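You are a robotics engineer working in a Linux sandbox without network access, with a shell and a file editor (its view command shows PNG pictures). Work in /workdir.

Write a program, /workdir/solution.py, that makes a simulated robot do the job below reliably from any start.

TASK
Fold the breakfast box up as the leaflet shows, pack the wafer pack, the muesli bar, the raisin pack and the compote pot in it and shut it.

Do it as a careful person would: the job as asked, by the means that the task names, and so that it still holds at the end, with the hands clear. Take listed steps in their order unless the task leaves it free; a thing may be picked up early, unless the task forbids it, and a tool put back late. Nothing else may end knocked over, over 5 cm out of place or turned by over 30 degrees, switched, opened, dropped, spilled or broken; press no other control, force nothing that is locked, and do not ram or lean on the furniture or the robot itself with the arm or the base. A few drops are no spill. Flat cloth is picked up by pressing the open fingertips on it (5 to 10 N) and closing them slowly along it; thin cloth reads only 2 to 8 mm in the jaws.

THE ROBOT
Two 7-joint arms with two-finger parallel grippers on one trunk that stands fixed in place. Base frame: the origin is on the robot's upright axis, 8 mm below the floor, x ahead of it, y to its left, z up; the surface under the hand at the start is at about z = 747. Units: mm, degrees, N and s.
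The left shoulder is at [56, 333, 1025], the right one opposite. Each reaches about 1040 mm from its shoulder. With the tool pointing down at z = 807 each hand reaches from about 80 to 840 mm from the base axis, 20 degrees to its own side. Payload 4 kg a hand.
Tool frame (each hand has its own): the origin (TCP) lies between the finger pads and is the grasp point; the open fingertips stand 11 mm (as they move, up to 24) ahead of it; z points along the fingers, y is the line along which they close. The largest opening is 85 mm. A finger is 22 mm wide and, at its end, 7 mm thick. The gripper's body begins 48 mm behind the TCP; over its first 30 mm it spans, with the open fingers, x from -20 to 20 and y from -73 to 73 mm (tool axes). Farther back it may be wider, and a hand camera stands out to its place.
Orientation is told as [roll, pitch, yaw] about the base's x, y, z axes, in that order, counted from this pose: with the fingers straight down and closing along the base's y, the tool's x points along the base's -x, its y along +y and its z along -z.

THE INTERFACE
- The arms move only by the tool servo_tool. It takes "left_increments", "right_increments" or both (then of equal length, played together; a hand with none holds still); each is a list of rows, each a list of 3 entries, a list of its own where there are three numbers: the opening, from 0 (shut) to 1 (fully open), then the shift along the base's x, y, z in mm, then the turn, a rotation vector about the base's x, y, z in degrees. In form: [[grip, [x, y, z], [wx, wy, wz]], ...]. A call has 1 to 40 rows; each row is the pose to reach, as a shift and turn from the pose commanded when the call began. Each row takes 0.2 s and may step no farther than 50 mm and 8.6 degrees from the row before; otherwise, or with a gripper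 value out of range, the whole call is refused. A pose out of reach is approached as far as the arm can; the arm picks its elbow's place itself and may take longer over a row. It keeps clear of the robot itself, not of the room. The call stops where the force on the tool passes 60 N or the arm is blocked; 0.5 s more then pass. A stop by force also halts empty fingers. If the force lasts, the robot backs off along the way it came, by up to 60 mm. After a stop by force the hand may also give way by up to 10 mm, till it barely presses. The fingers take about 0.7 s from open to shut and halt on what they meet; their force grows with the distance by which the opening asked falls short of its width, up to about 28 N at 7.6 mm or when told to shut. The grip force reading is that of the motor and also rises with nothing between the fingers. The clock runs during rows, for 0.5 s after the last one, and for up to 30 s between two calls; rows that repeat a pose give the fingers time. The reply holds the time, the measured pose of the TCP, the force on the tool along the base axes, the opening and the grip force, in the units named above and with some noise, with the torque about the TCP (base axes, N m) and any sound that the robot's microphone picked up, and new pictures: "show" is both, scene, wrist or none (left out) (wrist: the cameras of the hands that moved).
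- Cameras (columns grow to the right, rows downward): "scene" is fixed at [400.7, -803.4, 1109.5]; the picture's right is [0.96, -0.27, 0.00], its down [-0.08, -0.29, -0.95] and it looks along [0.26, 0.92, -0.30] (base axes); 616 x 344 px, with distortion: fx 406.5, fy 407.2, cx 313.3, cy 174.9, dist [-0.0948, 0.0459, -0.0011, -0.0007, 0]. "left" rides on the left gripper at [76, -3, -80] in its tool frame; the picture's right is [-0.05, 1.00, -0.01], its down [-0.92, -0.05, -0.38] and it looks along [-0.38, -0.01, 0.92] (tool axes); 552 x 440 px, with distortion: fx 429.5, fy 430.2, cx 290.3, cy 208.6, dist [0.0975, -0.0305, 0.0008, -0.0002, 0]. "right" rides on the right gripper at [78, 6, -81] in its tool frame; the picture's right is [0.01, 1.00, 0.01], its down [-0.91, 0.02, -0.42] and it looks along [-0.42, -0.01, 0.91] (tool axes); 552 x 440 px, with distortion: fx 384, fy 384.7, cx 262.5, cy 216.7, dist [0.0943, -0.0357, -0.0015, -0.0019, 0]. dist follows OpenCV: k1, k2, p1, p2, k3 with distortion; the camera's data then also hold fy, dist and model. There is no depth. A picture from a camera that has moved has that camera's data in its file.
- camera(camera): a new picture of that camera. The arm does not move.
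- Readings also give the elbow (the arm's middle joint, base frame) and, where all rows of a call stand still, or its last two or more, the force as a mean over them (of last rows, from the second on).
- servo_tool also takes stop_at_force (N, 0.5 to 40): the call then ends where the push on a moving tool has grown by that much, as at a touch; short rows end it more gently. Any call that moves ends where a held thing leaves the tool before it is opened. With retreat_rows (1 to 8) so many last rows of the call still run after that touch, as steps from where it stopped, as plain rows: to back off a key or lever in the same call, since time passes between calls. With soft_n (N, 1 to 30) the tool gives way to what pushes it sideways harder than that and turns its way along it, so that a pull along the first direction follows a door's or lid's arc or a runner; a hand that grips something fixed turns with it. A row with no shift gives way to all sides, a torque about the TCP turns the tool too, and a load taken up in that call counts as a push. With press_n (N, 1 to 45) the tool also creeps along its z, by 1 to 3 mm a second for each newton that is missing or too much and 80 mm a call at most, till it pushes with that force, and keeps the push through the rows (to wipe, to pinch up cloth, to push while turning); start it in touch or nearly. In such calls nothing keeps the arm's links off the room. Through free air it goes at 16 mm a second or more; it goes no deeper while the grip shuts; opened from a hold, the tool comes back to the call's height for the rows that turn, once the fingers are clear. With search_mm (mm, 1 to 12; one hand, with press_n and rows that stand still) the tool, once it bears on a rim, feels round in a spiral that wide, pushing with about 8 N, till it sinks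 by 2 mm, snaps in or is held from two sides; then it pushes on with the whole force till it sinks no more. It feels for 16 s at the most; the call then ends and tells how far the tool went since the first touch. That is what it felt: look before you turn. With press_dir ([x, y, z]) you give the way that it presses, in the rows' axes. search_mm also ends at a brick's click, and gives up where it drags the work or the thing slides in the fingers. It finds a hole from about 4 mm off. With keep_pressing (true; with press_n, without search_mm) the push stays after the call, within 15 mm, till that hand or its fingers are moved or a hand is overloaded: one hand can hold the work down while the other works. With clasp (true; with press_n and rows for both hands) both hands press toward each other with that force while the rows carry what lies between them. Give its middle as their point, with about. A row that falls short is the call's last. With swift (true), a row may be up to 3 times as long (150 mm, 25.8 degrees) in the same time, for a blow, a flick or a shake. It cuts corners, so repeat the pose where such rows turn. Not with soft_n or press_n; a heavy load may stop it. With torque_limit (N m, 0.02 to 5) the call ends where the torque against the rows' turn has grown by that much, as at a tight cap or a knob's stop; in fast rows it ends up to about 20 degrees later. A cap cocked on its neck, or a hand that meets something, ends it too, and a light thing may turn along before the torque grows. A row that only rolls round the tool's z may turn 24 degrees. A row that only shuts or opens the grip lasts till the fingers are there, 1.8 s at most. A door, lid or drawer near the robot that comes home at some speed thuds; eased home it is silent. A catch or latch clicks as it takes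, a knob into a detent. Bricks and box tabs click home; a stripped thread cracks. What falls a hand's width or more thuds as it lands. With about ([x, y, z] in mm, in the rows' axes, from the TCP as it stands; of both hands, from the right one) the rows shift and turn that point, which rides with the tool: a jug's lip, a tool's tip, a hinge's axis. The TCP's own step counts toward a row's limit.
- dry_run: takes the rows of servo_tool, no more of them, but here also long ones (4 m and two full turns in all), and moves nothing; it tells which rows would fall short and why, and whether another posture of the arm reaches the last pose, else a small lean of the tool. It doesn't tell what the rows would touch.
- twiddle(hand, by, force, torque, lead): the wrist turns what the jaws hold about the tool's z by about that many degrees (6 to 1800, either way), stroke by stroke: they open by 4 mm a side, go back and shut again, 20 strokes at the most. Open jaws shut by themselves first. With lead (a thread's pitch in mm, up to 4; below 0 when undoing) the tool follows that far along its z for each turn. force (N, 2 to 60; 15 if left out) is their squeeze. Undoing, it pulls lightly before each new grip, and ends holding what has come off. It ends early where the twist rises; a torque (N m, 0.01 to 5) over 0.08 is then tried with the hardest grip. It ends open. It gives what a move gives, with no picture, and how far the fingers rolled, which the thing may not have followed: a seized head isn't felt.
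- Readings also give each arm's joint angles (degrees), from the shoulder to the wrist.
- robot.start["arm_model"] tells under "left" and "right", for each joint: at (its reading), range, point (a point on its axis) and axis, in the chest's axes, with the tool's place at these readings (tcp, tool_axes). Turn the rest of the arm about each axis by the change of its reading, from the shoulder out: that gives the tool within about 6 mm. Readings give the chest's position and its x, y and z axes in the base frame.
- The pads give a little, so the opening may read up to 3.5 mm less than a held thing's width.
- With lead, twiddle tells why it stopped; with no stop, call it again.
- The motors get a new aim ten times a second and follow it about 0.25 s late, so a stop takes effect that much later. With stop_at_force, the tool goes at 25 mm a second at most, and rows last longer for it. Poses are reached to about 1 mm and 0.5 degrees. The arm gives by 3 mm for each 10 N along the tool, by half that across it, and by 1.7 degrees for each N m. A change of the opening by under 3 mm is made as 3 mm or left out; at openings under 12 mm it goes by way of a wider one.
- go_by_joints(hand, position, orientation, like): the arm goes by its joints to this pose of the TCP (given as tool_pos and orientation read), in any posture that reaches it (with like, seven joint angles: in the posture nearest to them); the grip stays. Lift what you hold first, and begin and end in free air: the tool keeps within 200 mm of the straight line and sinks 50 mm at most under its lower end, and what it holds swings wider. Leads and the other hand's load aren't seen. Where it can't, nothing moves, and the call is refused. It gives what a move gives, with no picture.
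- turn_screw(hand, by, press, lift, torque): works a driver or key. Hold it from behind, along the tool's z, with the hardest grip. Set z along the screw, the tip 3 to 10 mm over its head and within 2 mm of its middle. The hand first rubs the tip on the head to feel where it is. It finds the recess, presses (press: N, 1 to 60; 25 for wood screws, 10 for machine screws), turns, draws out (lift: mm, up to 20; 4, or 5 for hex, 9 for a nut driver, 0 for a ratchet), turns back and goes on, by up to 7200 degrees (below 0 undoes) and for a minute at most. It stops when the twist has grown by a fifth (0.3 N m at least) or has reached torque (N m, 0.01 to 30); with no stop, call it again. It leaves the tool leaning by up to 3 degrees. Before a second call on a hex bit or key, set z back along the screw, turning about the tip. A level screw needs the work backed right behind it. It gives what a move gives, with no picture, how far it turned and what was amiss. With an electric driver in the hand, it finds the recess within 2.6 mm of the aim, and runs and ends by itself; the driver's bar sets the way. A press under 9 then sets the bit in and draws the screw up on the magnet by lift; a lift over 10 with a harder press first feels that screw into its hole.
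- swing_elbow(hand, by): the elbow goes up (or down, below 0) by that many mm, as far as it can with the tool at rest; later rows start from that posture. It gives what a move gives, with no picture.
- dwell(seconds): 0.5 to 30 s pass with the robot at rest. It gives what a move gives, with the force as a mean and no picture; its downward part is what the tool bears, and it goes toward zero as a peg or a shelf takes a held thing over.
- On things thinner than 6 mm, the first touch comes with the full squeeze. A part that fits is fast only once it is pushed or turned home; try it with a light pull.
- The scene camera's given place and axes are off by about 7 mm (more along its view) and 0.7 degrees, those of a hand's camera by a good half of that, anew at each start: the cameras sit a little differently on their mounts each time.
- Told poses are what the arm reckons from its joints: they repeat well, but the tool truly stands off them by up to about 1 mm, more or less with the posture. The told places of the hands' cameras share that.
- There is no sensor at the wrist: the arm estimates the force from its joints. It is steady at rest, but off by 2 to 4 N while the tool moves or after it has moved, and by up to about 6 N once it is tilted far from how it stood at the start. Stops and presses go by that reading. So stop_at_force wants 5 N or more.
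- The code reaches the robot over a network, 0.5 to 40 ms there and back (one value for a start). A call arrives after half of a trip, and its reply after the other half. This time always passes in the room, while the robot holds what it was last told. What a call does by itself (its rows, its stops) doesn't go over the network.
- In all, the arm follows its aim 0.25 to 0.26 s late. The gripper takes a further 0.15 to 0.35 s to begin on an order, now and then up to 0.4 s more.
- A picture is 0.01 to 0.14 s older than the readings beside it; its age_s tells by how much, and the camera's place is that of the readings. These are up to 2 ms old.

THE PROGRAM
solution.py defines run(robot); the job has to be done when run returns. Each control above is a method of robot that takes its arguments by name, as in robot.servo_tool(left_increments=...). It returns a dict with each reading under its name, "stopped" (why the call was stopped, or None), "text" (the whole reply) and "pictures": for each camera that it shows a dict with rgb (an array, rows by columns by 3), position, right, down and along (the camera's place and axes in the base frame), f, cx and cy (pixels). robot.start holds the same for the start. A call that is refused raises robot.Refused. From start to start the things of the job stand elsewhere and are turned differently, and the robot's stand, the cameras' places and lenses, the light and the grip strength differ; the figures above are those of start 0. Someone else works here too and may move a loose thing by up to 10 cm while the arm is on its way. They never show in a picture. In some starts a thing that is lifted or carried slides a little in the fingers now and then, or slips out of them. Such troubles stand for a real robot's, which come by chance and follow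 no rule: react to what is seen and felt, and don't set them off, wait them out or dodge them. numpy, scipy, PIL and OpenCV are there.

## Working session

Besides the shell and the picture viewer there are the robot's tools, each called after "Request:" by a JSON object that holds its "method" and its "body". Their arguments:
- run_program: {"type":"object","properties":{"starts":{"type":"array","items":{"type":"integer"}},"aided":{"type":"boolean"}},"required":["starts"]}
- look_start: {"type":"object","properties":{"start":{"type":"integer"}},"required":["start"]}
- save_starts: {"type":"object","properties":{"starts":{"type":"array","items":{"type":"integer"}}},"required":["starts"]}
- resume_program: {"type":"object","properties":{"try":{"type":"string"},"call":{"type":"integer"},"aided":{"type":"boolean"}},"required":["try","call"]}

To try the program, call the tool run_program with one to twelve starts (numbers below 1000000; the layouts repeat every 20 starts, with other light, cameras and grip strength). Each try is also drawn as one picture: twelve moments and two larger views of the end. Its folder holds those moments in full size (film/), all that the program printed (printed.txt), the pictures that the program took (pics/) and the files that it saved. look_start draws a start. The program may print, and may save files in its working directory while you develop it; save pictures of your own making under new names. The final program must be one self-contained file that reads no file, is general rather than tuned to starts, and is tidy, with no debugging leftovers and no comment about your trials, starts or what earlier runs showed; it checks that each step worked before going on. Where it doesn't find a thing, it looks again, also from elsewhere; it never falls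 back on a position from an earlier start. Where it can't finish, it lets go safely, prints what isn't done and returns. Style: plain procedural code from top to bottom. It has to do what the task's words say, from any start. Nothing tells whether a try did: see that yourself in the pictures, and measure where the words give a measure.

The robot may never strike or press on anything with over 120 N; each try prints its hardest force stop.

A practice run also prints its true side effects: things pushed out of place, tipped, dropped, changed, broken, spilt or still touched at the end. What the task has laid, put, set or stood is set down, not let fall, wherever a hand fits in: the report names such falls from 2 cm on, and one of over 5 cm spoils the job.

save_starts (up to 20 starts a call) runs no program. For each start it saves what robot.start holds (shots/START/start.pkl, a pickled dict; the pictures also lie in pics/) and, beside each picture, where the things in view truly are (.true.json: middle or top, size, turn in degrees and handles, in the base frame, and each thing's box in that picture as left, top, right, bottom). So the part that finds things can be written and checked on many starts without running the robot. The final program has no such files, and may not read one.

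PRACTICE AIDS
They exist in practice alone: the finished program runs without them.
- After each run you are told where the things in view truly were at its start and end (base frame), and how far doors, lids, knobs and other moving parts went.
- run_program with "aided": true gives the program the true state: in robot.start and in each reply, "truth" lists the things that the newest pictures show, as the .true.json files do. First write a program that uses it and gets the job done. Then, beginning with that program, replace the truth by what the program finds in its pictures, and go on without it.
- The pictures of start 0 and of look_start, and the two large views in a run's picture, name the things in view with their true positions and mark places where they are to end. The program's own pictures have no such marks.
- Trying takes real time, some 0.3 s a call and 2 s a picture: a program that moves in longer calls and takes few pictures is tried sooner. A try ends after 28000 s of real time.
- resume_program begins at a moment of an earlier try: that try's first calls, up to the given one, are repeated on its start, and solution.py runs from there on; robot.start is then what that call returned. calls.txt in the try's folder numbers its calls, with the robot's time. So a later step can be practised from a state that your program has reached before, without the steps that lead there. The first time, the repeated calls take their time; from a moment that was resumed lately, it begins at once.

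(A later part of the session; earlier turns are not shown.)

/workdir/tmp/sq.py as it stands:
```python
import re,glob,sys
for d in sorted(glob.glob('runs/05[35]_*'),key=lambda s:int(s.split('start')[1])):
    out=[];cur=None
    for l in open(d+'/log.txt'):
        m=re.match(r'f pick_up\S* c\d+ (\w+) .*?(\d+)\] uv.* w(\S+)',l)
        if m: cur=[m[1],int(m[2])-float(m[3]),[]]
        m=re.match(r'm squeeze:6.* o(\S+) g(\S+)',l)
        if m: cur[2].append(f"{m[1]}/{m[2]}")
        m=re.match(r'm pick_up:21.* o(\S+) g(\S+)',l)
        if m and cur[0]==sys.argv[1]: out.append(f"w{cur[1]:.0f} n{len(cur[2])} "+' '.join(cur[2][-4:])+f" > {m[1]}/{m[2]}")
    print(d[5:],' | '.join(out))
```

Request:
{"method": "run_program", "body": {"starts": [33,34,30,26,37,22,36,31,39,35], "aided": true}}

```text
start 33: the program ran to its end; ended at 1227 s after 729 calls; force stops 0; side effects: none; picture: runs/058_start33/film.png
truly, at the start (base frame, mm): breakfast box middle [585.0, -25.0, 750.0], turned -151.0 degrees; wafer pack middle [500.0, 309.0, 760.0], turned 135.0 degrees; breakfast box inside top [585.0, -27.0, 751.0], turned -151.0 degrees; muesli bar middle [699.0, 400.0, 757.0], turned -57.0 degrees; raisin pack middle [934.0, -457.0, 759.0], turned -133.0 degrees; compote pot middle [528.0, -305.0, 761.0], turned -145.0 degrees; breakfast box inner wall middle [502.0, 126.0, 750.0], turned to -0.0 degrees (shut 90.0, open 0.0); breakfast box wall top middle [516.0, 100.0, 750.0], turned to -0.0 degrees (shut 90.0, open 0.0); breakfast box front wall middle [531.0, 74.0, 750.0], turned to -0.0 degrees (shut 90.0, open 0.0); breakfast box right side middle [476.0, -84.0, 750.0], turned to 0.0 degrees (shut 90.0, open 0.0); breakfast box left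 front ear middle [639.0, 132.0, 750.0], turned to -0.0 degrees (shut 90.0, open 0.0); breakfast box right back ear middle [530.0, -183.0, 750.0], turned to 0.0 degrees (shut 90.0, open 0.0); breakfast box right front ear middle [423.0, 15.0, 750.0], turned to -0.0 degrees (shut 90.0, open 0.0); breakfast box right lid wing middle [593.0, -277.0, 750.0], turned to 0.0 degrees (shut 90.0, open 0.0); breakfast box back wall middle [639.0, -125.0, 750.0], turned to -0.0 degrees (shut 90.0, open 0.0); breakfast box left side middle [693.0, 33.0, 750.0], turned to 0.0 degrees (shut 90.0, open 0.0)
truly, at the end (base frame, mm): breakfast box middle [534.0, 95.0, 750.0], turned -176.0 degrees; breakfast box wall top middle [527.0, 178.0, 803.0], turned to 84.6 degrees (shut 90.0, open 0.0); breakfast box front wall middle [527.0, 181.0, 776.0], turned to 89.5 degrees (shut 90.0, open 0.0); breakfast box inner wall middle [528.0, 174.0, 777.0], turned to 94.6 degrees (shut 90.0, open 0.0); breakfast box lid flap middle [528.0, 171.0, 779.0], turned to 89.1 degrees (shut 90.0, open 0.0); short divider middle [703.0, -699.0, 772.0], turned 6.0 degrees; long divider middle [707.0, -738.0, 772.0], turned 6.0 degrees
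truly, parts that move: breakfast box inner wall turns from 90 (shut) to 0 (open) degrees: -0 at the start, -0.2 to 108.5 on the way, 94.6 at the end; breakfast box wall top turns from 90 (shut) to 0 (open) degrees: -0 at the start, -0.1 to 102 on the way, 84.6 at the end; breakfast box front wall turns from 90 (shut) to 0 (open) degrees: -0 at the start, -0 to 90 on the way, 89.5 at the end; breakfast box right side turns from 90 (shut) to 0 (open) degrees: 0 at the start, 0 to 149.6 on the way, 89.3 at the end; breakfast box left front ear turns from 90 (shut) to 0 (open) degrees: -0 at the start, -28.4 to 145.2 on the way, 89.6 at the end; breakfast box right back ear turns from 90 (shut) to 0 (open) degrees: 0 at the start, -38.9 to 148.7 on the way, 89.6 at the end; breakfast box right front ear turns from 90 (shut) to 0 (open) degrees: -0 at the start, -39 to 146.4 on the way, 89.6 at the end; breakfast box right lid wing turns from 90 (shut) to 0 (open) degrees: 0 at the start, 0 to 164 on the way, 94.8 at the end

start 34: the program ran to its end; ended at 1127 s after 655 calls; force stops 0; side effects: none; picture: runs/058_start34/film.png
truly, at the start (base frame, mm): breakfast box middle [625.0, 19.0, 741.0], turned 6.0 degrees; wafer pack middle [509.0, 422.0, 750.0], turned -103.0 degrees; breakfast box inside top [625.0, 21.0, 742.0], turned 6.0 degrees; muesli bar middle [788.0, 447.0, 749.0], turned -15.0 degrees; raisin pack middle [680.0, -413.0, 750.0], turned -67.0 degrees; compote pot middle [437.0, -31.0, 751.0], turned 27.0 degrees; breakfast box left lid wing middle [489.0, 231.0, 741.0], turned to 0.0 degrees (shut 90.0, open 0.0); breakfast box lid flap middle [591.0, 342.0, 741.0], turned to 0.0 degrees (shut 90.0, open 0.0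); breakfast box lid middle [602.0, 239.0, 741.0], turned to 0.0 degrees (shut 90.0, open 0.0); breakfast box left front ear middle [515.0, -105.0, 741.0], turned to -0.0 degrees (shut 90.0, open 0.0); breakfast box left side middle [503.0, 6.0, 741.0], turned to 0.0 degrees (shut 90.0, open 0.0); breakfast box left back ear middle [491.0, 118.0, 741.0], turned to 0.0 degrees (shut 90.0, open 0.0); breakfast box back wall middle [613.0, 132.0, 741.0], turned to -0.0 degrees (shut 90.0, open 0.0); breakfast box right lid wing middle [713.0, 255.0, 741.0], turned to 0.0 degrees (shut 90.0, open 0.0); breakfast box front wall middle [637.0, -93.0, 741.0], turned to -0.0 degrees (shut 90.0, open 0.0); breakfast box wall top middle [640.0, -123.0, 741.0], turned to -0.0 degrees (shut 90.0, open 0.0)
truly, at the end (base frame, mm): breakfast box middle [490.0, -107.0, 741.0], turned -1.0 degrees; short divider middle [602.0, -618.0, 762.0], turned 0.0 degrees; long divider middle [602.0, -655.0, 762.0], turned 0.0 degrees; short divider middle [603.0, -693.0, 762.0], turned 0.0 degrees; breakfast box wall top middle [488.0, -191.0, 794.0], turned to 83.8 degrees (shut 90.0, open 0.0); divider holder middle [603.0, -693.0, 747.0], turned -90.0 degrees; long divider middle [603.0, -730.0, 762.0], turned 0.0 degrees; breakfast box front wall middle [487.0, -194.0, 767.0], turned to 89.5 degrees (shut 90.0, open 0.0); breakfast box inner wall middle [488.0, -187.0, 768.0], turned to 95.4 degrees (shut 90.0, open 0.0); short divider middle [603.0, -768.0, 762.0], turned 0.0 degrees
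truly, parts that move: breakfast box left lid wing turns from 90 (shut) to 0 (open) degrees: 0 at the start, 0 to 164.3 on the way, 94.9 at the end; breakfast box lid flap turns from 90 (shut) to 0 (open) degrees: 0 at the start, 0 to 114.9 on the way, 87 at the end; breakfast box lid turns from 90 (shut) to 0 (open) degrees: 0 at the start, 0 to 92.7 on the way, 92.7 at the end; breakfast box left front ear turns from 90 (shut) to 0 (open) degrees: -0 at the start, -40.2 to 147.1 on the way, 89.6 at the end; breakfast box left side turns from 90 (shut) to 0 (open) degrees: 0 at the start, 0 to 149.8 on the way, 89.4 at the end; breakfast box left back ear turns from 90 (shut) to 0 (open) degrees: 0 at the start, -40.1 to 146.4 on the way, 89.6 at the end; breakfast box back wall turns from 90 (shut) to 0 (open) degrees: -0 at the start, -0 to 90.5 on the way, 87.7 at the end; breakfast box right lid wing turns from 90 (shut) to 0 (open) degrees: 0 at the start, 0 to 169.2 on the way, 97.7 at the end

start 30: the program ran to its end; ended at 1150 s after 673 calls; force stops 0; side effects: none; picture: runs/058_start30/film.png
truly, at the start (base frame, mm): breakfast box middle [465.0, -18.0, 748.0], turned 180.0 degrees; wafer pack middle [352.0, 321.0, 757.0], turned 93.0 degrees; breakfast box inside top [465.0, -20.0, 749.0], turned 180.0 degrees; muesli bar middle [638.0, 263.0, 755.0], turned 2.0 degrees; raisin pack middle [282.0, -214.0, 757.0], turned -127.0 degrees; compote pot middle [463.0, -476.0, 758.0], turned -58.0 degrees; breakfast box inner wall middle [466.0, 154.0, 748.0], turned to -0.0 degrees (shut 90.0, open 0.0); breakfast box wall top middle [466.0, 125.0, 748.0], turned to -0.0 degrees (shut 90.0, open 0.0); breakfast box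 front wall middle [466.0, 95.0, 748.0], turned to -0.0 degrees (shut 90.0, open 0.0); breakfast box right front ear middle [343.0, 95.0, 748.0], turned to -0.0 degrees (shut 90.0, open 0.0); breakfast box lid middle [464.0, -239.0, 748.0], turned to 0.0 degrees (shut 90.0, open 0.0); breakfast box right lid wing middle [351.0, -242.0, 748.0], turned to 0.0 degrees (shut 90.0, open 0.0); breakfast box back wall middle [464.0, -131.0, 748.0], turned to -0.0 degrees (shut 90.0, open 0.0); breakfast box right back ear middle [341.0, -130.0, 748.0], turned to 0.0 degrees (shut 90.0, open 0.0); breakfast box left front ear middle [589.0, 94.0, 748.0], turned to -0.0 degrees (shut 90.0, open 0.0); breakfast box lid flap middle [463.0, -343.0, 748.0], turned to 0.0 degrees (shut 90.0, open 0.0)
truly, at the end (base frame, mm): breakfast box middle [411.0, 97.0, 748.0], turned -179.0 degrees; short divider middle [382.0, -750.0, 770.0], turned -5.0 degrees; breakfast box wall top middle [410.0, 181.0, 801.0], turned to 87.1 degrees (shut 90.0, open 0.0); breakfast box front wall middle [410.0, 184.0, 775.0], turned to 89.5 degrees (shut 90.0, open 0.0); breakfast box inner wall middle [410.0, 177.0, 775.0], turned to 92.1 degrees (shut 90.0, open 0.0); breakfast box lid flap middle [410.0, 173.0, 778.0], turned to 87.1 degrees (shut 90.0, open 0.0); long divider middle [393.0, -791.0, 770.0], turned -5.0 degrees; short divider middle [389.0, -830.0, 770.0], turned -5.0 degrees
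truly, parts that move: breakfast box inner wall turns from 90 (shut) to 0 (open) degrees: -0 at the start, -1 to 109.9 on the way, 92.1 at the end; breakfast box wall top turns from 90 (shut) to 0 (open) degrees: -0 at the start, -0.1 to 106.6 on the way, 87.1 at the end; breakfast box front wall turns from 90 (shut) to 0 (open) degrees: -0 at the start, -0 to 91.1 on the way, 89.5 at the end; breakfast box right front ear turns from 90 (shut) to 0 (open) degrees: -0 at the start, -39 to 147.7 on the way, 89.6 at the end; breakfast box lid turns from 90 (shut) to 0 (open) degrees: 0 at the start, 0 to 92.7 on the way, 92.7 at the end; breakfast box right lid wing turns from 90 (shut) to 0 (open) degrees: 0 at the start, 0 to 164.2 on the way, 94.9 at the end; breakfast box back wall turns from 90 (shut) to 0 (open) degrees: -0 at the start, -0 to 90.5 on the way, 87.7 at the end; breakfast box right back ear turns from 90 (shut) to 0 (open) degrees: 0 at the start, -39 to 148.2 on the way, 89.5 at the end

start 26: the program ran to its end; ended at 1077 s after 618 calls; force stops 0; side effects: none; picture: runs/058_start26/film.png
truly, at the start (base frame, mm): breakfast box middle [523.0, -23.0, 733.0], turned -166.0 degrees; wafer pack middle [486.0, 345.0, 743.0], turned 139.0 degrees; breakfast box inside top [523.0, -25.0, 735.0], turned -166.0 degrees; muesli bar middle [717.0, 319.0, 740.0], turned -93.0 degrees; raisin pack middle [751.0, -417.0, 742.0], turned -19.0 degrees; compote pot middle [536.0, -438.0, 744.0], turned -125.0 degrees; breakfast box inner wall middle [482.0, 145.0, 733.0], turned to -0.0 degrees (shut 90.0, open 0.0); breakfast box wall top middle [489.0, 116.0, 733.0], turned to -0.0 degrees (shut 90.0, open 0.0); breakfast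 box front wall middle [496.0, 87.0, 733.0], turned to -0.0 degrees (shut 90.0, open 0.0); breakfast box left front ear middle [616.0, 115.0, 733.0], turned to -0.0 degrees (shut 90.0, open 0.0); breakfast box right lid wing middle [466.0, -268.0, 733.0], turned to 0.0 degrees (shut 90.0, open 0.0); breakfast box lid middle [575.0, -238.0, 733.0], turned to 0.0 degrees (shut 90.0, open 0.0); breakfast box back wall middle [550.0, -133.0, 733.0], turned to -0.0 degrees (shut 90.0, open 0.0); breakfast box right back ear middle [430.0, -162.0, 733.0], turned to 0.0 degrees (shut 90.0, open 0.0); breakfast box right front ear middle [377.0, 57.0, 733.0], turned to -0.0 degrees (shut 90.0, open 0.0); breakfast box left side middle [642.0, 6.0, 733.0], turned to 0.0 degrees (shut 90.0, open 0.0)
truly, at the end (base frame, mm): breakfast box middle [461.0, 108.0, 733.0], turned -179.0 degrees; short divider middle [481.0, -655.0, 755.0], turned -4.0 degrees; long divider middle [478.0, -694.0, 755.0], turned -4.0 degrees; short divider middle [475.0, -733.0, 755.0], turned -4.0 degrees; breakfast box wall top middle [459.0, 191.0, 786.0], turned to 88.7 degrees (shut 90.0, open 0.0); divider holder middle [475.0, -733.0, 739.0], turned -94.0 degrees; breakfast box front wall middle [459.0, 195.0, 760.0], turned to 89.5 degrees (shut 90.0, open 0.0); long divider middle [472.0, -771.0, 755.0], turned -4.0 degrees; breakfast box inner wall middle [459.0, 188.0, 760.0], turned to 90.5 degrees (shut 90.0, open 0.0); breakfast box left front ear middle [526.0, 193.0, 760.0], turned to 89.6 degrees (shut 90.0, open 0.0); breakfast box lid flap middle [459.0, 183.0, 762.0], turned to 87.5 degrees (shut 90.0, open 0.0); short divider middle [469.0, -810.0, 755.0], turned -4.0 degrees
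truly, parts that move: breakfast box inner wall turns from 90 (shut) to 0 (open) degrees: -0 at the start, -0 to 108.6 on the way, 90.5 at the end; breakfast box wall top turns from 90 (shut) to 0 (open) degrees: -0 at the start, -0.2 to 103.6 on the way, 88.7 at the end; breakfast box front wall turns from 90 (shut) to 0 (open) degrees: -0 at the start, -0 to 90.9 on the way, 89.5 at the end; breakfast box left front ear turns from 90 (shut) to 0 (open) degrees: -0 at the start, -37.5 to 146.4 on the way, 89.6 at the end; breakfast box right lid wing turns from 90 (shut) to 0 (open) degrees: 0 at the start, 0 to 164.9 on the way, 95.3 at the end; breakfast box lid turns from 90 (shut) to 0 (open) degrees: 0 at the start, 0 to 92.4 on the way, 92.4 at the end; breakfast box back wall turns from 90 (shut) to 0 (open) degrees: -0 at the start, -0 to 90.5 on the way, 88.2 at the end; breakfast box right back ear turns from 90 (shut) to 0 (open) degrees: 0 at the start, -41.8 to 148.8 on the way, 89.5 at the end

start 37: the program ran to its end; ended at 1082 s after 627 calls; force stops 0; side effects: none; picture: runs/058_start37/film.png
truly, at the start (base frame, mm): breakfast box middle [605.0, -75.0, 746.0], turned 171.0 degrees; wafer pack middle [728.0, 220.0, 756.0], turned 166.0 degrees; breakfast box inside top [604.0, -77.0, 748.0], turned 171.0 degrees; muesli bar middle [592.0, 304.0, 754.0], turned 50.0 degrees; raisin pack middle [509.0, -491.0, 754.0], turned 155.0 degrees; compote pot middle [685.0, -435.0, 757.0], turned 136.0 degrees; breakfast box lid middle [569.0, -294.0, 746.0], turned to 0.0 degrees (shut 90.0, open 0.0); breakfast box lid flap middle [553.0, -396.0, 746.0], turned to 0.0 degrees (shut 90.0, open 0.0); breakfast box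 right lid wing middle [458.0, -279.0, 746.0], turned to 0.0 degrees (shut 90.0, open 0.0); breakfast box back wall middle [587.0, -187.0, 746.0], turned to -0.0 degrees (shut 90.0, open 0.0); breakfast box left lid wing middle [680.0, -315.0, 746.0], turned to 0.0 degrees (shut 90.0, open 0.0); breakfast box right back ear middle [465.0, -167.0, 746.0], turned to 0.0 degrees (shut 90.0, open 0.0); breakfast box left back ear middle [708.0, -206.0, 746.0], turned to 0.0 degrees (shut 90.0, open 0.0); breakfast box right front ear middle [501.0, 55.0, 746.0], turned to -0.0 degrees (shut 90.0, open 0.0); breakfast box right side middle [483.0, -56.0, 746.0], turned to 0.0 degrees (shut 90.0, open 0.0); breakfast box left side middle [726.0, -95.0, 746.0], turned to 0.0 degrees (shut 90.0, open 0.0)
truly, at the end (base frame, mm): breakfast box middle [534.0, 110.0, 746.0], turned -179.0 degrees; breakfast box wall top middle [531.0, 194.0, 799.0], turned to 88.9 degrees (shut 90.0, open 0.0); breakfast box front wall middle [531.0, 197.0, 773.0], turned to 89.5 degrees (shut 90.0, open 0.0); breakfast box inner wall middle [532.0, 190.0, 773.0], turned to 90.3 degrees (shut 90.0, open 0.0); breakfast box lid flap middle [532.0, 185.0, 775.0], turned to 86.8 degrees (shut 90.0, open 0.0); breakfast box left front ear middle [599.0, 195.0, 773.0], turned to 89.6 degrees (shut 90.0, open 0.0)
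truly, parts that move: breakfast box lid turns from 90 (shut) to 0 (open) degrees: 0 at the start, -0.1 to 93 on the way, 93 at the end; breakfast box lid flap turns from 90 (shut) to 0 (open) degrees: 0 at the start, 0 to 113.9 on the way, 86.8 at the end; breakfast box right lid wing turns from 90 (shut) to 0 (open) degrees: 0 at the start, 0 to 164.6 on the way, 95 at the end; breakfast box back wall turns from 90 (shut) to 0 (open) degrees: -0 at the start, -0 to 90.5 on the way, 87.7 at the end; breakfast box left lid wing turns from 90 (shut) to 0 (open) degrees: 0 at the start, 0 to 169.7 on the way, 97.6 at the end; breakfast box right back ear turns from 90 (shut) to 0 (open) degrees: 0 at the start, -43.4 to 148 on the way, 89.5 at the end; breakfast box left back ear turns from 90 (shut) to 0 (open) degrees: 0 at the start, -27.9 to 144.8 on the way, 89.5 at the end; breakfast box right front ear turns from 90 (shut) to 0 (open) degrees: -0 at the start, -43.4 to 146.3 on the way, 89.6 at the end

start 22: the program ran to its end; ended at 1137 s after 657 calls; force stops 0; side effects: none; picture: runs/058_start22/film.png
truly, at the start (base frame, mm): breakfast box middle [620.0, -56.0, 733.0], turned 1.0 degrees; wafer pack middle [460.0, 357.0, 743.0], turned 81.0 degrees; breakfast box inside top [620.0, -55.0, 735.0], turned 1.0 degrees; muesli bar middle [647.0, 379.0, 742.0], turned -144.0 degrees; raisin pack middle [463.0, -277.0, 741.0], turned 13.0 degrees; compote pot middle [804.0, -280.0, 743.0], turned -136.0 degrees; breakfast box left front ear middle [500.0, -172.0, 733.0], turned to -0.0 degrees (shut 90.0, open 0.0); breakfast box left lid wing middle [502.0, 165.0, 733.0], turned to 0.0 degrees (shut 90.0, open 0.0);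 breakfast box front wall middle [623.0, -170.0, 733.0], turned to -0.0 degrees (shut 90.0, open 0.0); breakfast box wall top middle [624.0, -200.0, 733.0], turned to -0.0 degrees (shut 90.0, open 0.0); breakfast box left side middle [497.0, -59.0, 733.0], turned to 0.0 degrees (shut 90.0, open 0.0); breakfast box inner wall middle [624.0, -229.0, 733.0], turned to -0.0 degrees (shut 90.0, open 0.0); breakfast box lid middle [615.0, 165.0, 733.0], turned to 0.0 degrees (shut 90.0, open 0.0); breakfast box lid flap middle [613.0, 268.0, 733.0], turned to 0.0 degrees (shut 90.0, open 0.0); breakfast box left back ear middle [495.0, 53.0, 733.0], turned to 0.0 degrees (shut 90.0, open 0.0); breakfast box back wall middle [618.0, 57.0, 733.0], turned to -0.0 degrees (shut 90.0, open 0.0)
truly, at the end (base frame, mm): breakfast box middle [499.0, -105.0, 733.0], turned -1.0 degrees; short divider middle [649.0, -655.0, 755.0], turned 7.0 degrees; breakfast box wall top middle [498.0, -188.0, 787.0], turned to 89.7 degrees (shut 90.0, open 0.0); long divider middle [653.0, -694.0, 755.0], turned 7.0 degrees; breakfast box front wall middle [498.0, -192.0, 760.0], turned to 89.5 degrees (shut 90.0, open 0.0); breakfast box inner wall middle [498.0, -184.0, 760.0], turned to 89.6 degrees (shut 90.0, open 0.0); breakfast box right front ear middle [565.0, -189.0, 760.0], turned to 89.6 degrees (shut 90.0, open 0.0); short divider middle [658.0, -733.0, 755.0], turned 7.0 degrees; divider holder middle [658.0, -733.0, 740.0], turned -83.0 degrees; long divider middle [662.0, -771.0, 755.0], turned 7.0 degrees
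truly, parts that move: breakfast box left front ear turns from 90 (shut) to 0 (open) degrees: -0 at the start, -33 to 145.2 on the way, 89.6 at the end; breakfast box left lid wing turns from 90 (shut) to 0 (open) degrees: 0 at the start, 0 to 164.9 on the way, 95.3 at the end; breakfast box front wall turns from 90 (shut) to 0 (open) degrees: -0 at the start, -0 to 90.7 on the way, 89.5 at the end; breakfast box wall top turns from 90 (shut) to 0 (open) degrees: -0 at the start, -0.1 to 105.9 on the way, 89.7 at the end; breakfast box left side turns from 90 (shut) to 0 (open) degrees: 0 at the start, 0 to 148.1 on the way, 89.4 at the end; breakfast box inner wall turns from 90 (shut) to 0 (open) degrees: -0 at the start, -0 to 107.8 on the way, 89.6 at the end; breakfast box lid turns from 90 (shut) to 0 (open) degrees: 0 at the start, 0 to 93.1 on the way, 93.1 at the end; breakfast box lid flap turns from 90 (shut) to 0 (open) degrees: 0 at the start, 0 to 111.4 on the way, 86.7 at the end

start 36: the program ran to its end; ended at 1105 s after 620 calls; force stops 0; side effects: none; picture: runs/058_start36/film.png
truly, at the start (base frame, mm): breakfast box middle [491.0, -156.0, 737.0], turned 28.0 degrees; wafer pack middle [521.0, 221.0, 747.0], turned 79.0 degrees; breakfast box inside top [490.0, -155.0, 739.0], turned 28.0 degrees; muesli bar middle [444.0, 237.0, 745.0], turned 83.0 degrees; raisin pack middle [497.0, -434.0, 746.0], turned -145.0 degrees; compote pot middle [344.0, -370.0, 748.0], turned 0.0 degrees; breakfast box right lid wing middle [487.0, 95.0, 737.0], turned to 0.0 degrees (shut 90.0, open 0.0); breakfast box inner wall middle [571.0, -309.0, 737.0], turned to -0.0 degrees (shut 90.0, open 0.0); breakfast box wall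 top middle [557.0, -283.0, 737.0], turned to -0.0 degrees (shut 90.0, open 0.0); breakfast box right back ear middle [548.0, 0.0, 737.0], turned to 0.0 degrees (shut 90.0, open 0.0); breakfast box front wall middle [543.0, -257.0, 737.0], turned to -0.0 degrees (shut 90.0, open 0.0); breakfast box left front ear middle [434.0, -313.0, 737.0], turned to -0.0 degrees (shut 90.0, open 0.0); breakfast box lid middle [388.0, 40.0, 737.0], turned to -0.0 degrees (shut 90.0, open 0.0); breakfast box back wall middle [438.0, -56.0, 737.0], turned to -0.0 degrees (shut 90.0, open 0.0); breakfast box right front ear middle [652.0, -199.0, 737.0], turned to -0.0 degrees (shut 90.0, open 0.0); breakfast box lid flap middle [341.0, 132.0, 737.0], turned to 0.0 degrees (shut 90.0, open 0.0)
truly, at the end (base frame, mm): breakfast box middle [458.0, -109.0, 737.0], turned 1.0 degrees; short divider middle [539.0, -639.0, 761.0], turned -3.0 degrees; long divider middle [536.0, -680.0, 761.0], turned -3.0 degrees; short divider middle [534.0, -722.0, 761.0], turned -3.0 degrees; breakfast box wall top middle [459.0, -193.0, 790.0], turned to 87.1 degrees (shut 90.0, open 0.0); divider holder middle [534.0, -722.0, 744.0], turned -93.0 degrees; breakfast box front wall middle [459.0, -196.0, 764.0], turned to 89.5 degrees (shut 90.0, open 0.0); long divider middle [532.0, -764.0, 761.0], turned -3.0 degrees; breakfast box inner wall middle [459.0, -189.0, 764.0], turned to 92.1 degrees (shut 90.0, open 0.0); short divider middle [530.0, -806.0, 761.0], turned -3.0 degrees
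truly, parts that move: breakfast box right lid wing turns from 90 (shut) to 0 (open) degrees: 0 at the start, 0 to 169.6 on the way, 98 at the end; breakfast box inner wall turns from 90 (shut) to 0 (open) degrees: -0 at the start, -0 to 108.5 on the way, 92.1 at the end; breakfast box wall top turns from 90 (shut) to 0 (open) degrees: -0 at the start, -0.2 to 103.6 on the way, 87.1 at the end; breakfast box right back ear turns from 90 (shut) to 0 (open) degrees: 0 at the start, -28.1 to 147 on the way, 89.5 at the end; breakfast box front wall turns from 90 (shut) to 0 (open) degrees: -0 at the start, -0 to 90.5 on the way, 89.5 at the end; breakfast box left front ear turns from 90 (shut) to 0 (open) degrees: -0 at the start, -39 to 145.7 on the way, 89.6 at the end; breakfast box lid turns from 90 (shut) to 0 (open) degrees: -0 at the start, -0 to 91.7 on the way, 91.7 at the end; breakfast box back wall turns from 90 (shut) to 0 (open) degrees: -0 at the start, -0.1 to 90.5 on the way, 88.8 at the end

start 31: the program ran to its end; ended at 1116 s after 651 calls; force stops 0; side effects: none; picture: runs/058_start31/film.png
truly, at the start (base frame, mm): breakfast box middle [405.0, -5.0, 742.0], turned 174.0 degrees; wafer pack middle [370.0, 458.0, 752.0], turned -25.0 degrees; breakfast box inside top [405.0, -6.0, 743.0], turned 174.0 degrees; muesli bar middle [555.0, 366.0, 750.0], turned 61.0 degrees; raisin pack middle [431.0, -482.0, 750.0], turned 74.0 degrees; compote pot middle [517.0, -421.0, 753.0], turned 38.0 degrees; breakfast box left lid wing middle [494.0, -239.0, 742.0], turned to 0.0 degrees (shut 90.0, open 0.0); breakfast box left front ear middle [539.0, 95.0, 742.0], turned to -0.0 degrees (shut 90.0, open 0.0); breakfast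 box left back ear middle [516.0, -129.0, 742.0], turned to 0.0 degrees (shut 90.0, open 0.0); breakfast box lid middle [383.0, -225.0, 742.0], turned to 0.0 degrees (shut 90.0, open 0.0); breakfast box inner wall middle [422.0, 167.0, 742.0], turned to -0.0 degrees (shut 90.0, open 0.0); breakfast box wall top middle [419.0, 138.0, 742.0], turned to -0.0 degrees (shut 90.0, open 0.0); breakfast box front wall middle [416.0, 108.0, 742.0], turned to -0.0 degrees (shut 90.0, open 0.0); breakfast box back wall middle [394.0, -117.0, 742.0], turned to -0.0 degrees (shut 90.0, open 0.0); breakfast box lid flap middle [372.0, -328.0, 742.0], turned to 0.0 degrees (shut 90.0, open 0.0); breakfast box left side middle [527.0, -17.0, 742.0], turned to 0.0 degrees (shut 90.0, open 0.0)
truly, at the end (base frame, mm): breakfast box middle [422.0, 102.0, 742.0], turned -178.0 degrees; short divider middle [453.0, -658.0, 765.0], turned -1.0 degrees; long divider middle [452.0, -699.0, 765.0], turned -1.0 degrees; short divider middle [452.0, -741.0, 765.0], turned -1.0 degrees; divider holder middle [452.0, -741.0, 749.0], turned -91.0 degrees; breakfast box wall top middle [420.0, 185.0, 795.0], turned to 88.0 degrees (shut 90.0, open 0.0); breakfast box left front ear middle [487.0, 187.0, 769.0], turned to 89.6 degrees (shut 90.0, open 0.0); breakfast box front wall middle [419.0, 188.0, 768.0], turned to 89.5 degrees (shut 90.0, open 0.0); long divider middle [451.0, -782.0, 765.0], turned -1.0 degrees; breakfast box inner wall middle [420.0, 181.0, 769.0], turned to 91.3 degrees (shut 90.0, open 0.0); breakfast box lid flap middle [420.0, 177.0, 771.0], turned to 87.3 degrees (shut 90.0, open 0.0)
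truly, parts that move: breakfast box left lid wing turns from 90 (shut) to 0 (open) degrees: 0 at the start, 0 to 168.3 on the way, 97.1 at the end; breakfast box left front ear turns from 90 (shut) to 0 (open) degrees: -0 at the start, -28 to 145 on the way, 89.6 at the end; breakfast box left back ear turns from 90 (shut) to 0 (open) degrees: 0 at the start, -28 to 146.4 on the way, 89.5 at the end; breakfast box lid turns from 90 (shut) to 0 (open) degrees: 0 at the start, 0 to 92.5 on the way, 92.5 at the end; breakfast box inner wall turns from 90 (shut) to 0 (open) degrees: -0 at the start, -0 to 104.9 on the way, 91.3 at the end; breakfast box wall top turns from 90 (shut) to 0 (open) degrees: -0 at the start, -0.1 to 105.3 on the way, 88 at the end; breakfast box front wall turns from 90 (shut) to 0 (open) degrees: -0 at the start, -0 to 90.6 on the way, 89.5 at the end; breakfast box back wall turns from 90 (shut) to 0 (open) degrees: -0 at the start, -0 to 90.5 on the way, 87.9 at the end

start 39: the program ran to its end; ended at 1170 s after 698 calls; force stops 0; side effects: none; picture: runs/058_start39/film.png
truly, at the start (base frame, mm): breakfast box middle [547.0, 88.0, 739.0], turned 154.0 degrees; wafer pack middle [617.0, 370.0, 749.0], turned -118.0 degrees; breakfast box inside top [546.0, 86.0, 741.0], turned 154.0 degrees; muesli bar middle [519.0, 426.0, 747.0], turned -151.0 degrees; raisin pack middle [514.0, -483.0, 749.0], turned 138.0 degrees; compote pot middle [653.0, -235.0, 750.0], turned 94.0 degrees; breakfast box left lid wing middle [551.0, -163.0, 739.0], turned to 0.0 degrees (shut 90.0, open 0.0); breakfast box lid middle [451.0, -111.0, 739.0], turned to 0.0 degrees (shut 90.0, open 0.0); breakfast box lid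 flap middle [406.0, -205.0, 739.0], turned to 0.0 degrees (shut 90.0, open 0.0); breakfast box left back ear middle [609.0, -67.0, 739.0], turned to 0.0 degrees (shut 90.0, open 0.0); breakfast box back wall middle [498.0, -14.0, 739.0], turned to -0.0 degrees (shut 90.0, open 0.0); breakfast box right lid wing middle [348.0, -66.0, 739.0], turned to 0.0 degrees (shut 90.0, open 0.0); breakfast box right front ear middle [485.0, 243.0, 739.0], turned to -0.0 degrees (shut 90.0, open 0.0); breakfast box right side middle [436.0, 141.0, 739.0], turned to 0.0 degrees (shut 90.0, open 0.0); breakfast box front wall middle [596.0, 190.0, 739.0], turned to -0.0 degrees (shut 90.0, open 0.0); breakfast box wall top middle [609.0, 217.0, 739.0], turned to -0.0 degrees (shut 90.0, open 0.0)
truly, at the end (base frame, mm): breakfast box middle [465.0, 110.0, 739.0], turned -179.0 degrees; short divider middle [517.0, -670.0, 761.0], turned 1.0 degrees; long divider middle [517.0, -710.0, 761.0], turned 1.0 degrees; breakfast box wall top middle [463.0, 193.0, 792.0], turned to 88.3 degrees (shut 90.0, open 0.0); short divider middle [518.0, -749.0, 761.0], turned 1.0 degrees; breakfast box front wall middle [463.0, 197.0, 766.0], turned to 89.5 degrees (shut 90.0, open 0.0); divider holder middle [518.0, -749.0, 746.0], turned -89.0 degrees; breakfast box inner wall middle [463.0, 190.0, 766.0], turned to 90.9 degrees (shut 90.0, open 0.0); breakfast box lid flap middle [463.0, 185.0, 769.0], turned to 87.0 degrees (shut 90.0, open 0.0); breakfast box left front ear middle [531.0, 195.0, 766.0], turned to 89.6 degrees (shut 90.0, open 0.0)
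truly, parts that move: breakfast box left lid wing turns from 90 (shut) to 0 (open) degrees: 0 at the start, 0 to 169.9 on the way, 97.6 at the end; breakfast box lid turns from 90 (shut) to 0 (open) degrees: 0 at the start, 0 to 92.7 on the way, 92.7 at the end; breakfast box lid flap turns from 90 (shut) to 0 (open) degrees: 0 at the start, 0 to 110.7 on the way, 87 at the end; breakfast box left back ear turns from 90 (shut) to 0 (open) degrees: 0 at the start, -31.5 to 147.4 on the way, 89.5 at the end; breakfast box back wall turns from 90 (shut) to 0 (open) degrees: -0 at the start, -0.1 to 90.5 on the way, 87.7 at the end; breakfast box right lid wing turns from 90 (shut) to 0 (open) degrees: 0 at the start, 0 to 166.2 on the way, 95.9 at the end; breakfast box right front ear turns from 90 (shut) to 0 (open) degrees: -0 at the start, -43.5 to 147.4 on the way, 89.6 at the end; breakfast box right side turns from 90 (shut) to 0 (open) degrees: 0 at the start, 0 to 150.7 on the way, 89.3 at the end

start 35: the program ran to its end; ended at 1114 s after 631 calls; force stops 0; side effects: none; picture: runs/058_start35/film.png
truly, at the start (base frame, mm): breakfast box middle [673.0, 116.0, 732.0], turned 130.0 degrees; wafer pack middle [554.0, 357.0, 742.0], turned 101.0 degrees; breakfast box inside top [672.0, 115.0, 734.0], turned 130.0 degrees; muesli bar middle [666.0, 335.0, 741.0], turned -139.0 degrees; raisin pack middle [744.0, -443.0, 741.0], turned 76.0 degrees; compote pot middle [489.0, -300.0, 744.0], turned -87.0 degrees; breakfast box left lid wing middle [572.0, -114.0, 732.0], turned to 0.0 degrees (shut 90.0, open 0.0); breakfast box lid flap middle [423.0, -91.0, 732.0], turned to 0.0 degrees (shut 90.0, open 0.0); breakfast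 box lid middle [503.0, -25.0, 732.0], turned to 0.0 degrees (shut 90.0, open 0.0); breakfast box left back ear middle [665.0, -51.0, 732.0], turned to 0.0 degrees (shut 90.0, open 0.0); breakfast box right back ear middle [508.0, 139.0, 732.0], turned to 0.0 degrees (shut 90.0, open 0.0); breakfast box back wall middle [586.0, 44.0, 732.0], turned to -0.0 degrees (shut 90.0, open 0.0); breakfast box right side middle [594.0, 211.0, 732.0], turned to 0.0 degrees (shut 90.0, open 0.0); breakfast box right lid wing middle [428.0, 59.0, 732.0], turned to 0.0 degrees (shut 90.0, open 0.0); breakfast box right front ear middle [681.0, 282.0, 732.0], turned to -0.0 degrees (shut 90.0, open 0.0); breakfast box left side middle [751.0, 21.0, 732.0], turned to 0.0 degrees (shut 90.0, open 0.0)
truly, at the end (base frame, mm): breakfast box middle [539.0, 107.0, 732.0], turned -179.0 degrees; short divider middle [553.0, -679.0, 757.0], turned -7.0 degrees; long divider middle [548.0, -721.0, 757.0], turned -7.0 degrees; breakfast box wall top middle [538.0, 190.0, 786.0], turned to 86.1 degrees (shut 90.0, open 0.0); short divider middle [543.0, -763.0, 757.0], turned -7.0 degrees; breakfast box front wall middle [538.0, 193.0, 759.0], turned to 89.5 degrees (shut 90.0, open 0.0); breakfast box inner wall middle [538.0, 186.0, 760.0], turned to 93.1 degrees (shut 90.0, open 0.0); divider holder middle [543.0, -763.0, 739.0], turned -97.0 degrees; breakfast box lid flap middle [538.0, 182.0, 761.0], turned to 87.9 degrees (shut 90.0, open 0.0); breakfast box left front ear middle [606.0, 191.0, 759.0], turned to 89.6 degrees (shut 90.0, open 0.0); long divider middle [538.0, -806.0, 757.0], turned -7.0 degrees
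truly, parts that move: breakfast box left lid wing turns from 90 (shut) to 0 (open) degrees: 0 at the start, 0 to 170.3 on the way, 98.1 at the end; breakfast box lid flap turns from 90 (shut) to 0 (open) degrees: 0 at the start, -0.1 to 112.1 on the way, 87.9 at the end; breakfast box lid turns from 90 (shut) to 0 (open) degrees: 0 at the start, 0 to 92.1 on the way, 92.1 at the end; breakfast box left back ear turns from 90 (shut) to 0 (open) degrees: 0 at the start, -27.9 to 148 on the way, 89.5 at the end; breakfast box right back ear turns from 90 (shut) to 0 (open) degrees: 0 at the start, -42.5 to 147.9 on the way, 89.5 at the end; breakfast box back wall turns from 90 (shut) to 0 (open) degrees: -0 at the start, -0 to 90.5 on the way, 88.7 at the end; breakfast box right side turns from 90 (shut) to 0 (open) degrees: 0 at the start, 0 to 150.4 on the way, 89.3 at the end; breakfast box right lid wing turns from 90 (shut) to 0 (open) degrees: 0 at the start, 0 to 165.3 on the way, 95.5 at the end
```

```bash
cd /workdir; ./R; grep -c '^!h squeeze' runs/058_*/log.txt; grep -h '^j ' runs/058_start33/log.txt | cut -c1-200; grep -H '^s ' runs/058_*/log.txt | cut -c1-60 | awk '{printf "%s ", $4} END {print ""}'; sed -i "s/runs\/05\[35\]_\*/runs\/'+sys.argv[2]+'_*/" tmp/sq.py; for n in muesli wafer raisin; do python3 tmp/sq.py $n 058 | sed 's/ [0-9.]*\/0 / /g' | cut -c1-150; done
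```

```text
058_start22 shut_lid c657 t=1137 w(-54,0) m(62,1) r(8,-49) c(9,16) picks7 finds0 minq0.84 A 84,81,84,83,82,82,22,51,99,97,38 shutq
058_start26 shut_lid c618 t=1077 w(-57,3) m(61,2) r(6,-50) c(5,18) picks6 finds0 minq0.76 A 86,86,85,83,86,82,23,50,97,97,39 shutq
    !! pass_over:8<set_down:4 stopped in row 5 (right hand): the held thing left the tool
058_start30 shut_lid c673 t=1150 w(-55,2) m(62,-0) r(8,-47) c(7,20) picks7 finds0 minq0.83 A 86,87,82,85,86,81,25,49,96,97,40 shutq
    !! pick_up:18<park:3 stopped in row 6 (left hand): the force 
058_start31 shut_lid c651 t=1116 w(-52,-0) m(62,-0) r(7,-47) c(8,17) picks7 finds0 minq0.79 A 83,87,80,82,86,79,24,49,97,97,40 shutq
    !! pass_over:8<set_down:4 stopped in row 7 (right hand): the held thing left the tool
    !! set_down:7<pack:12 stopped in row 7 (right hand): the force 
058_start33 shut_lid c729 t=1227 w(-56,0) m(60,1) r(3,-50) c(5,18) picks8 finds0 minq0.75 A 85,81,82,84,86,82,23,50,95,96,41 shutq
    !! look_at_box:16<slide_blank:9 right hand out of reach, (row 1: joint 4 at its end ; short by 23.0 mm and 2.0 degrees)
058_start34 shut_lid c655 t=1127 w(-55,-2) m(61,-0) r(8,-48) c(8,18) picks6 finds0 minq0.76 A 86,84,81,86,83,84,23,49,98,96,40 shutq
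    !! survey:13 right hand out of reach, (row 12: joint 4, 6 at its end ; short by 20.0 mm and 3.0 degrees)
058_start35 shut_lid c631 t=1114 w(-53,0) m(59,0) r(5,-47) c(5,19) picks7 finds0 minq0.82 A 84,85,82,83,88,84,25,49,97,97,41 shutq
    !! survey:13 left hand out of reach, (row 12: joint 4 at its end ; short by 6.0 mm and 1.0 degrees)
    !! pick_up:18<park:3 stopped in row 6 (left hand): the force 
058_start36 shut_lid c620 t=1105 w(-52,-0) m(61,-2) r(6,-48) c(6,20) picks7 finds0 minq0.84 A 85,86,81,82,82,81,23,51,98,96,39 shutq
058_start37 shut_lid c627 t=1082 w(-57,1) m(61,1) r(4,-45) c(7,20) picks6 finds0 minq0.73 A 86,84,86,86,86,84,22,50,98,97,40 shutq
    !! squeeze:6<pick_up:19 stopped in row 5 (right hand): the held thing left the tool
058_start39 shut_lid c698 t=1170 w(-52,-4) m(60,-2) r(6,-48) c(8,18) picks7 finds0 minq0.92 A 84,87,83,83,86,80,24,49,97,98,40 shutq
    !! squeeze:6<pick_up:19 stopped in row 5 (right hand): the held thing left the tool
    !! squeeze:6<pick_up:19 stopped in row 5 (right hand): the held thing left the tool
runs/058_start22/log.txt:0
runs/058_start26/log.txt:0
runs/058_start30/log.txt:0
runs/058_start31/log.txt:0
runs/058_start33/log.txt:0
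runs/058_start34/log.txt:0
runs/058_start35/log.txt:0
runs/058_start36/log.txt:0
runs/058_start37/log.txt:1
runs/058_start39/log.txt:2
j unwind:4<survey:2 c1 left [-19.2, 26.1, -47.6, 86.7, 19.6, 75.7, 149.7] > [5.0, 13.6, 19.9, 88.8, -4.7, 78.3, 15.6] None
j unwind:4<survey:2 c2 right [-4.5, 18.9, -41.7, 84.9, 12.7, 81.0, 142.2] > [-27.6, 15.1, -22.4, 87.6, 5.7, 78.6, 4.7] None
j unwind:4<stand_back:6 c515 left [-53.9, 23.3, -48.2, 84.6, 17.5, 79.6, 5.1] > [-6.8, 17.2, 20.0, 86.2, -5.8, 77.8, 27.4] None
j unwind:4<stand_back:6 c580 right [21.5, 25.6, 65.8, 87.0, 156.3, -82.4, -134.6] > [-38.7, 18.9, -24.1, 84.8, 7.8, 78.1, 14.0] None
0.000 0.000 0.000 0.000 0.000 0.000 0.000 0.000 0.000 0.000 0.000 0.000 0.000 0.000 0.000 0.000 0.000 0.000 0.000 0.000 
058_start22 w33 n8 33.2/0 32.8/1 > 32.8/1 | w33 n7 33.2/0 32.8/2 > 32.8/1
058_start26 w33 n5 33.1/0 32.4/1 > 32.4/1
058_start30 w30 n8 29.6/1 29.2/2 > 29.2/2 | w30 n7 30.0/0 29.2/2 > 29.2/1
058_start31 w30 n6 30.1/0 29.7/2 > 29.7/2 | w30 n7 30.1/1 30.1/2 29.7/1 > 29.7/2
058_start33 w34 n7 33.6/1 33.3/1 > 33.3/1 | w34 n7 33.6/0 33.3/1 > 33.3/1
058_start34 w30 n7 30.0/1 30.0/2 > 30.0/2
058_start35 w35 n6 34.6/0 34.3/1 > 34.3/1 | w35 n7 34.3/0 34.0/2 > 34.0/2
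058_start36 w35 n7 34.4/1 34.0/1 > 34.0/1 | w35 n6 35.3/0 34.4/1 > 34.4/1
058_start37 w33 n8 32.8/1 32.8/1 > 32.8/2 | w33 n8 32.8/0 32.8/1 > 32.8/1
058_start39 w33 n7 33.2/0 32.8/2 > 32.8/1 | w33 n6 33.2/0 32.8/1 > 32.8/1
058_start22 w48 n5 48.8/0 48.4/1 > 48.0/1 | w48 n5 48.4/1 48.0/1 > 48.0/1
058_start26 w46 n6 46.4/0 45.6/1 > 45.6/1 | w46 n7 46.0/0 45.6/2 > 45.6/2
058_start30 w47 n4 47.6/0 46.8/2 > 46.8/1 | w47 n5 47.2/0 46.8/2 > 46.8/2
058_start31 w48 n4 47.9/0 47.6/2 > 47.6/1 | w48 n4 47.9/0 47.9/2 > 47.6/2
058_start33 w44 n5 44.8/0 44.0/1 > 44.0/1 | w44 n6 44.0/0 44.0/1 > 44.0/2
058_start34 w44 n4 43.9/0 43.6/2 > 43.6/1 | w44 n5 43.9/1 43.6/3 > 43.6/2
058_start35 w46 n3 46.9/0 45.9/1 > 45.9/1 | w46 n6 46.5/0 45.9/2 > 45.9/2
058_start36 w45 n7 45.1/0 44.7/2 > 44.7/2 | w45 n6 45.6/0 44.7/1 > 44.7/1
058_start37 w43 n6 42.8/0 42.8/2 > 42.8/2 | w43 n5 43.2/0 42.8/1 > 42.8/1
058_start39 w42 n5 42.4/0 42.0/1 > 42.0/1 | w42 n13 42.4/1 42.0/2 > 42.0/2
058_start22 w44 n4 43.6/0 43.2/0 > 43.2/1 | w44 n4 43.6/0 43.2/2 > 43.2/1
058_start26 w39 n7 38.6/1 38.2/1 > 38.2/2
058_start30 w44 n4 44.4/0 43.6/1 > 43.6/1 | w44 n8 43.6/0 43.2/0 > 43.2/1
058_start31 w41 n4 40.2/0 39.9/1 > 39.9/2
058_start33 w40 n5 58.8/1 58.8/1 58.5/2 > 58.5/2 | w40 n6 40.0/2 39.5/2 > 39.5/2
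058_start34 w39 n4 39.9/0 39.3/1 > 39.3/1
058_start35 w44 n6 44.6/0 43.9/1 > 43.6/2
058_start36 w42 n6 41.6/1 41.2/2 > 41.2/2 | w42 n6 41.6/0 41.2/1 > 41.2/1
058_start37 w44 n6 43.9/0 43.6/1 43.2/2 > 43.2/1
058_start39 w44 n8 43.6/1 43.2/1 > 43.2/1
```

```bash
cd /workdir && for s in 26 31; do grep -v 'm squeeze:5\|^m stand\|^b \|^m look' runs/058_start$s/log.txt | grep -B4 -A12 '!! pass_over' | grep -v 'm squeeze' | cut -c1-130; echo; done; for s in 30 35; do grep -B4 -A3 '!! pick_up:18' runs/058_start$s/log.txt | cut -c1-130; echo; done;  for s in 37 39; do grep -B1 '!! squeeze' runs/058_start$s/log.txt | grep ^m| cut -c1-130; done
```

```text
m pick_up:21<pack:4 c503 t=892 r[62.6, -543.3, 17.0] F[0, 2, -3] o52.6 g2
!h pass_over:8<set_down:4 stopped in row 5 (right hand): the held thing left the tool; the commanded pose is now the measured one
m pass_over:8<set_down:4 c510 t=899 r[54.5, -466.8, 74.6] F[-1, 0, -3] o51.9 g0
!! pass_over:8<set_down:4 stopped in row 5 (right hand): the held thing left the tool; the commanded pose is now the measured one
m release:2<put_by:6 c517 t=907 r[54.5, -466.7, 76.5] F[-1, 0, -3] o60.8 g0
m release:4<put_by:6 c518 t=908 r[54.4, -467.0, 147.1] F[0, -1, -1] o60.8 g0
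m close_up:5<find_food:7 c523 t=919 r[72.8, -442.4, 286.7] F[-2, 1, 2] o85.0 g0
f spot_food:2<close_up:6 c524 compot q=1.27 [530, -405, 0, 55, 55] uv[57.7, -509.2] err [-1.0, 0.2] w-0.1
m pass_over:8<pick_up:6 c527 t=926 r[57.7, -508.5, 84.8] F[0, -1, 0] o85.0 g0
f pick_up:8<pack:4 c528 compot q=1.27 [530, -406, 0, 55, 55] uv[57.7, -510.0] err [-1.0, -0.6] w-0.1
m pick_up:17<pack:4 c529 t=927 r[57.8, -509.5, 38.5] F[0, 1, 1] o71.8 g0
m pick_up:18<pack:4 c530 t=928 r[57.2, -509.6, 9.8] F[2, -1, 1] o71.8 g0

m pick_up:21<pack:4 c537 t=933 r[83.3, -520.3, 18.3] F[0, 0, -2] o51.4 g3
!h pass_over:8<set_down:4 stopped in row 7 (right hand): the held thing left the tool; the commanded pose is now the measured one
m pass_over:8<set_down:4 c544 t=941 r[72.2, -440.4, 106.9] F[1, 1, -2] o50.0 g0
!! pass_over:8<set_down:4 stopped in row 7 (right hand): the held thing left the tool; the commanded pose is now the measured one
m release:2<put_by:6 c551 t=948 r[72.3, -439.8, 109.2] F[0, 0, -2] o59.1 g0
m release:4<put_by:6 c552 t=950 r[72.3, -440.3, 179.2] F[0, 1, -1] o59.1 g0
m close_up:5<find_food:7 c557 t=960 r[107.7, -413.1, 278.8] F[1, 0, -1] o85.0 g0
f spot_food:2<close_up:6 c558 compot q=1.20 [544, -335, 0, 51, 51] uv[111.7, -432.4] err [0.6, -0.2] w-2.1
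m pass_over:8<pick_up:6 c561 t=967 r[111.4, -432.1, 85.9] F[2, 2, 0] o85.0 g0
f pick_up:8<pack:4 c562 compot q=0.99 [544, -337, 0, 52, 52] uv[111.6, -434.4] err [0.6, -2.2] w-0.5
m pick_up:17<pack:4 c563 t=968 r[111.4, -433.9, 37.8] F[1, 1, -2] o66.8 g0
m pick_up:18<pack:4 c564 t=970 r[111.4, -434.5, 9.9] F[0, 1, -2] o66.8 g0

m pass_over:8<pick_up:6 c80 t=149 l[171.2, 280.7, 88.6] F[0, 1, 2] o85.2 g0
f pick_up:8<park:3 c81 muesli q=1.20 [638, 264, 2, 96, 29] uv[171.9, 283.3] err [-0.0, 1.0] w-0.7
m pick_up:17<park:3 c82 t=151 l[171.4, 284.8, 35.6] F[0, 1, 0] o45.2 g0
m pick_up:18<park:3 c83 t=152 l[171.8, 284.4, 16.9] F[0, -1, 1] o45.2 g0
!! pick_up:18<park:3 stopped in row 6 (left hand): the force on the tool changed by as much as was asked; the commanded pose now l
m release:2<pick_up:24 c84 t=154 l[171.8, 284.6, 18.5] F[0, -1, 0] o54.0 g0
m release:4<pick_up:24 c85 t=156 l[171.8, 284.3, 88.9] F[1, -1, 2] o54.0 g0
m stand_back:3<find_food:2 c86 t=159 l[-7.1, 503.7, 288.6] F[-1, 1, 1] o84.8 g0 r[-0.8, -467.4, 289.3] F[0, 0, 2] o85.2 g0

m pass_over:8<pick_up:6 c38 t=95 l[-260.9, 61.8, 86.6] F[0, -1, 1] o85.1 g0
f pick_up:8<park:3 c39 wafer  q=1.20 [554, 356, 101, 99, 45] uv[-260.3, 61.5] err [0.4, -1.0] w-1.4
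m pick_up:17<park:3 c40 t=97 l[-261.1, 60.9, 37.4] F[0, 0, 0] o62.4 g0
m pick_up:18<park:3 c41 t=98 l[-261.1, 61.5, 20.3] F[0, -1, 2] o62.4 g1
!! pick_up:18<park:3 stopped in row 6 (left hand): the force on the tool changed by as much as was asked; the commanded pose now l
m release:2<pick_up:24 c42 t=100 l[-261.1, 61.5, 22.9] F[0, 0, 1] o71.6 g0
m release:4<pick_up:24 c43 t=101 l[-260.5, 61.1, 92.9] F[0, -1, -2] o71.6 g0
m stand_back:3<find_food:2 c44 t=105 l[-420.2, 71.5, 289.2] F[1, -1, 1] o84.5 g0 r[328.6, -549.1, 288.8] F[-2, 2, -2] o85.1 g0

m squeeze:6<pick_up:19 c570 t=977 r[137.5, -542.3, 7.3] F[2, 0, -2] o47.5 g1
m squeeze:6<pick_up:19 c178 t=275 r[235.7, -245.3, 5.9] F[-2, 0, 2] o51.6 g4
m squeeze:6<pick_up:19 c640 t=1064 r[203.3, -450.5, 5.8] F[-1, -1, 1] o55.2 g2
```

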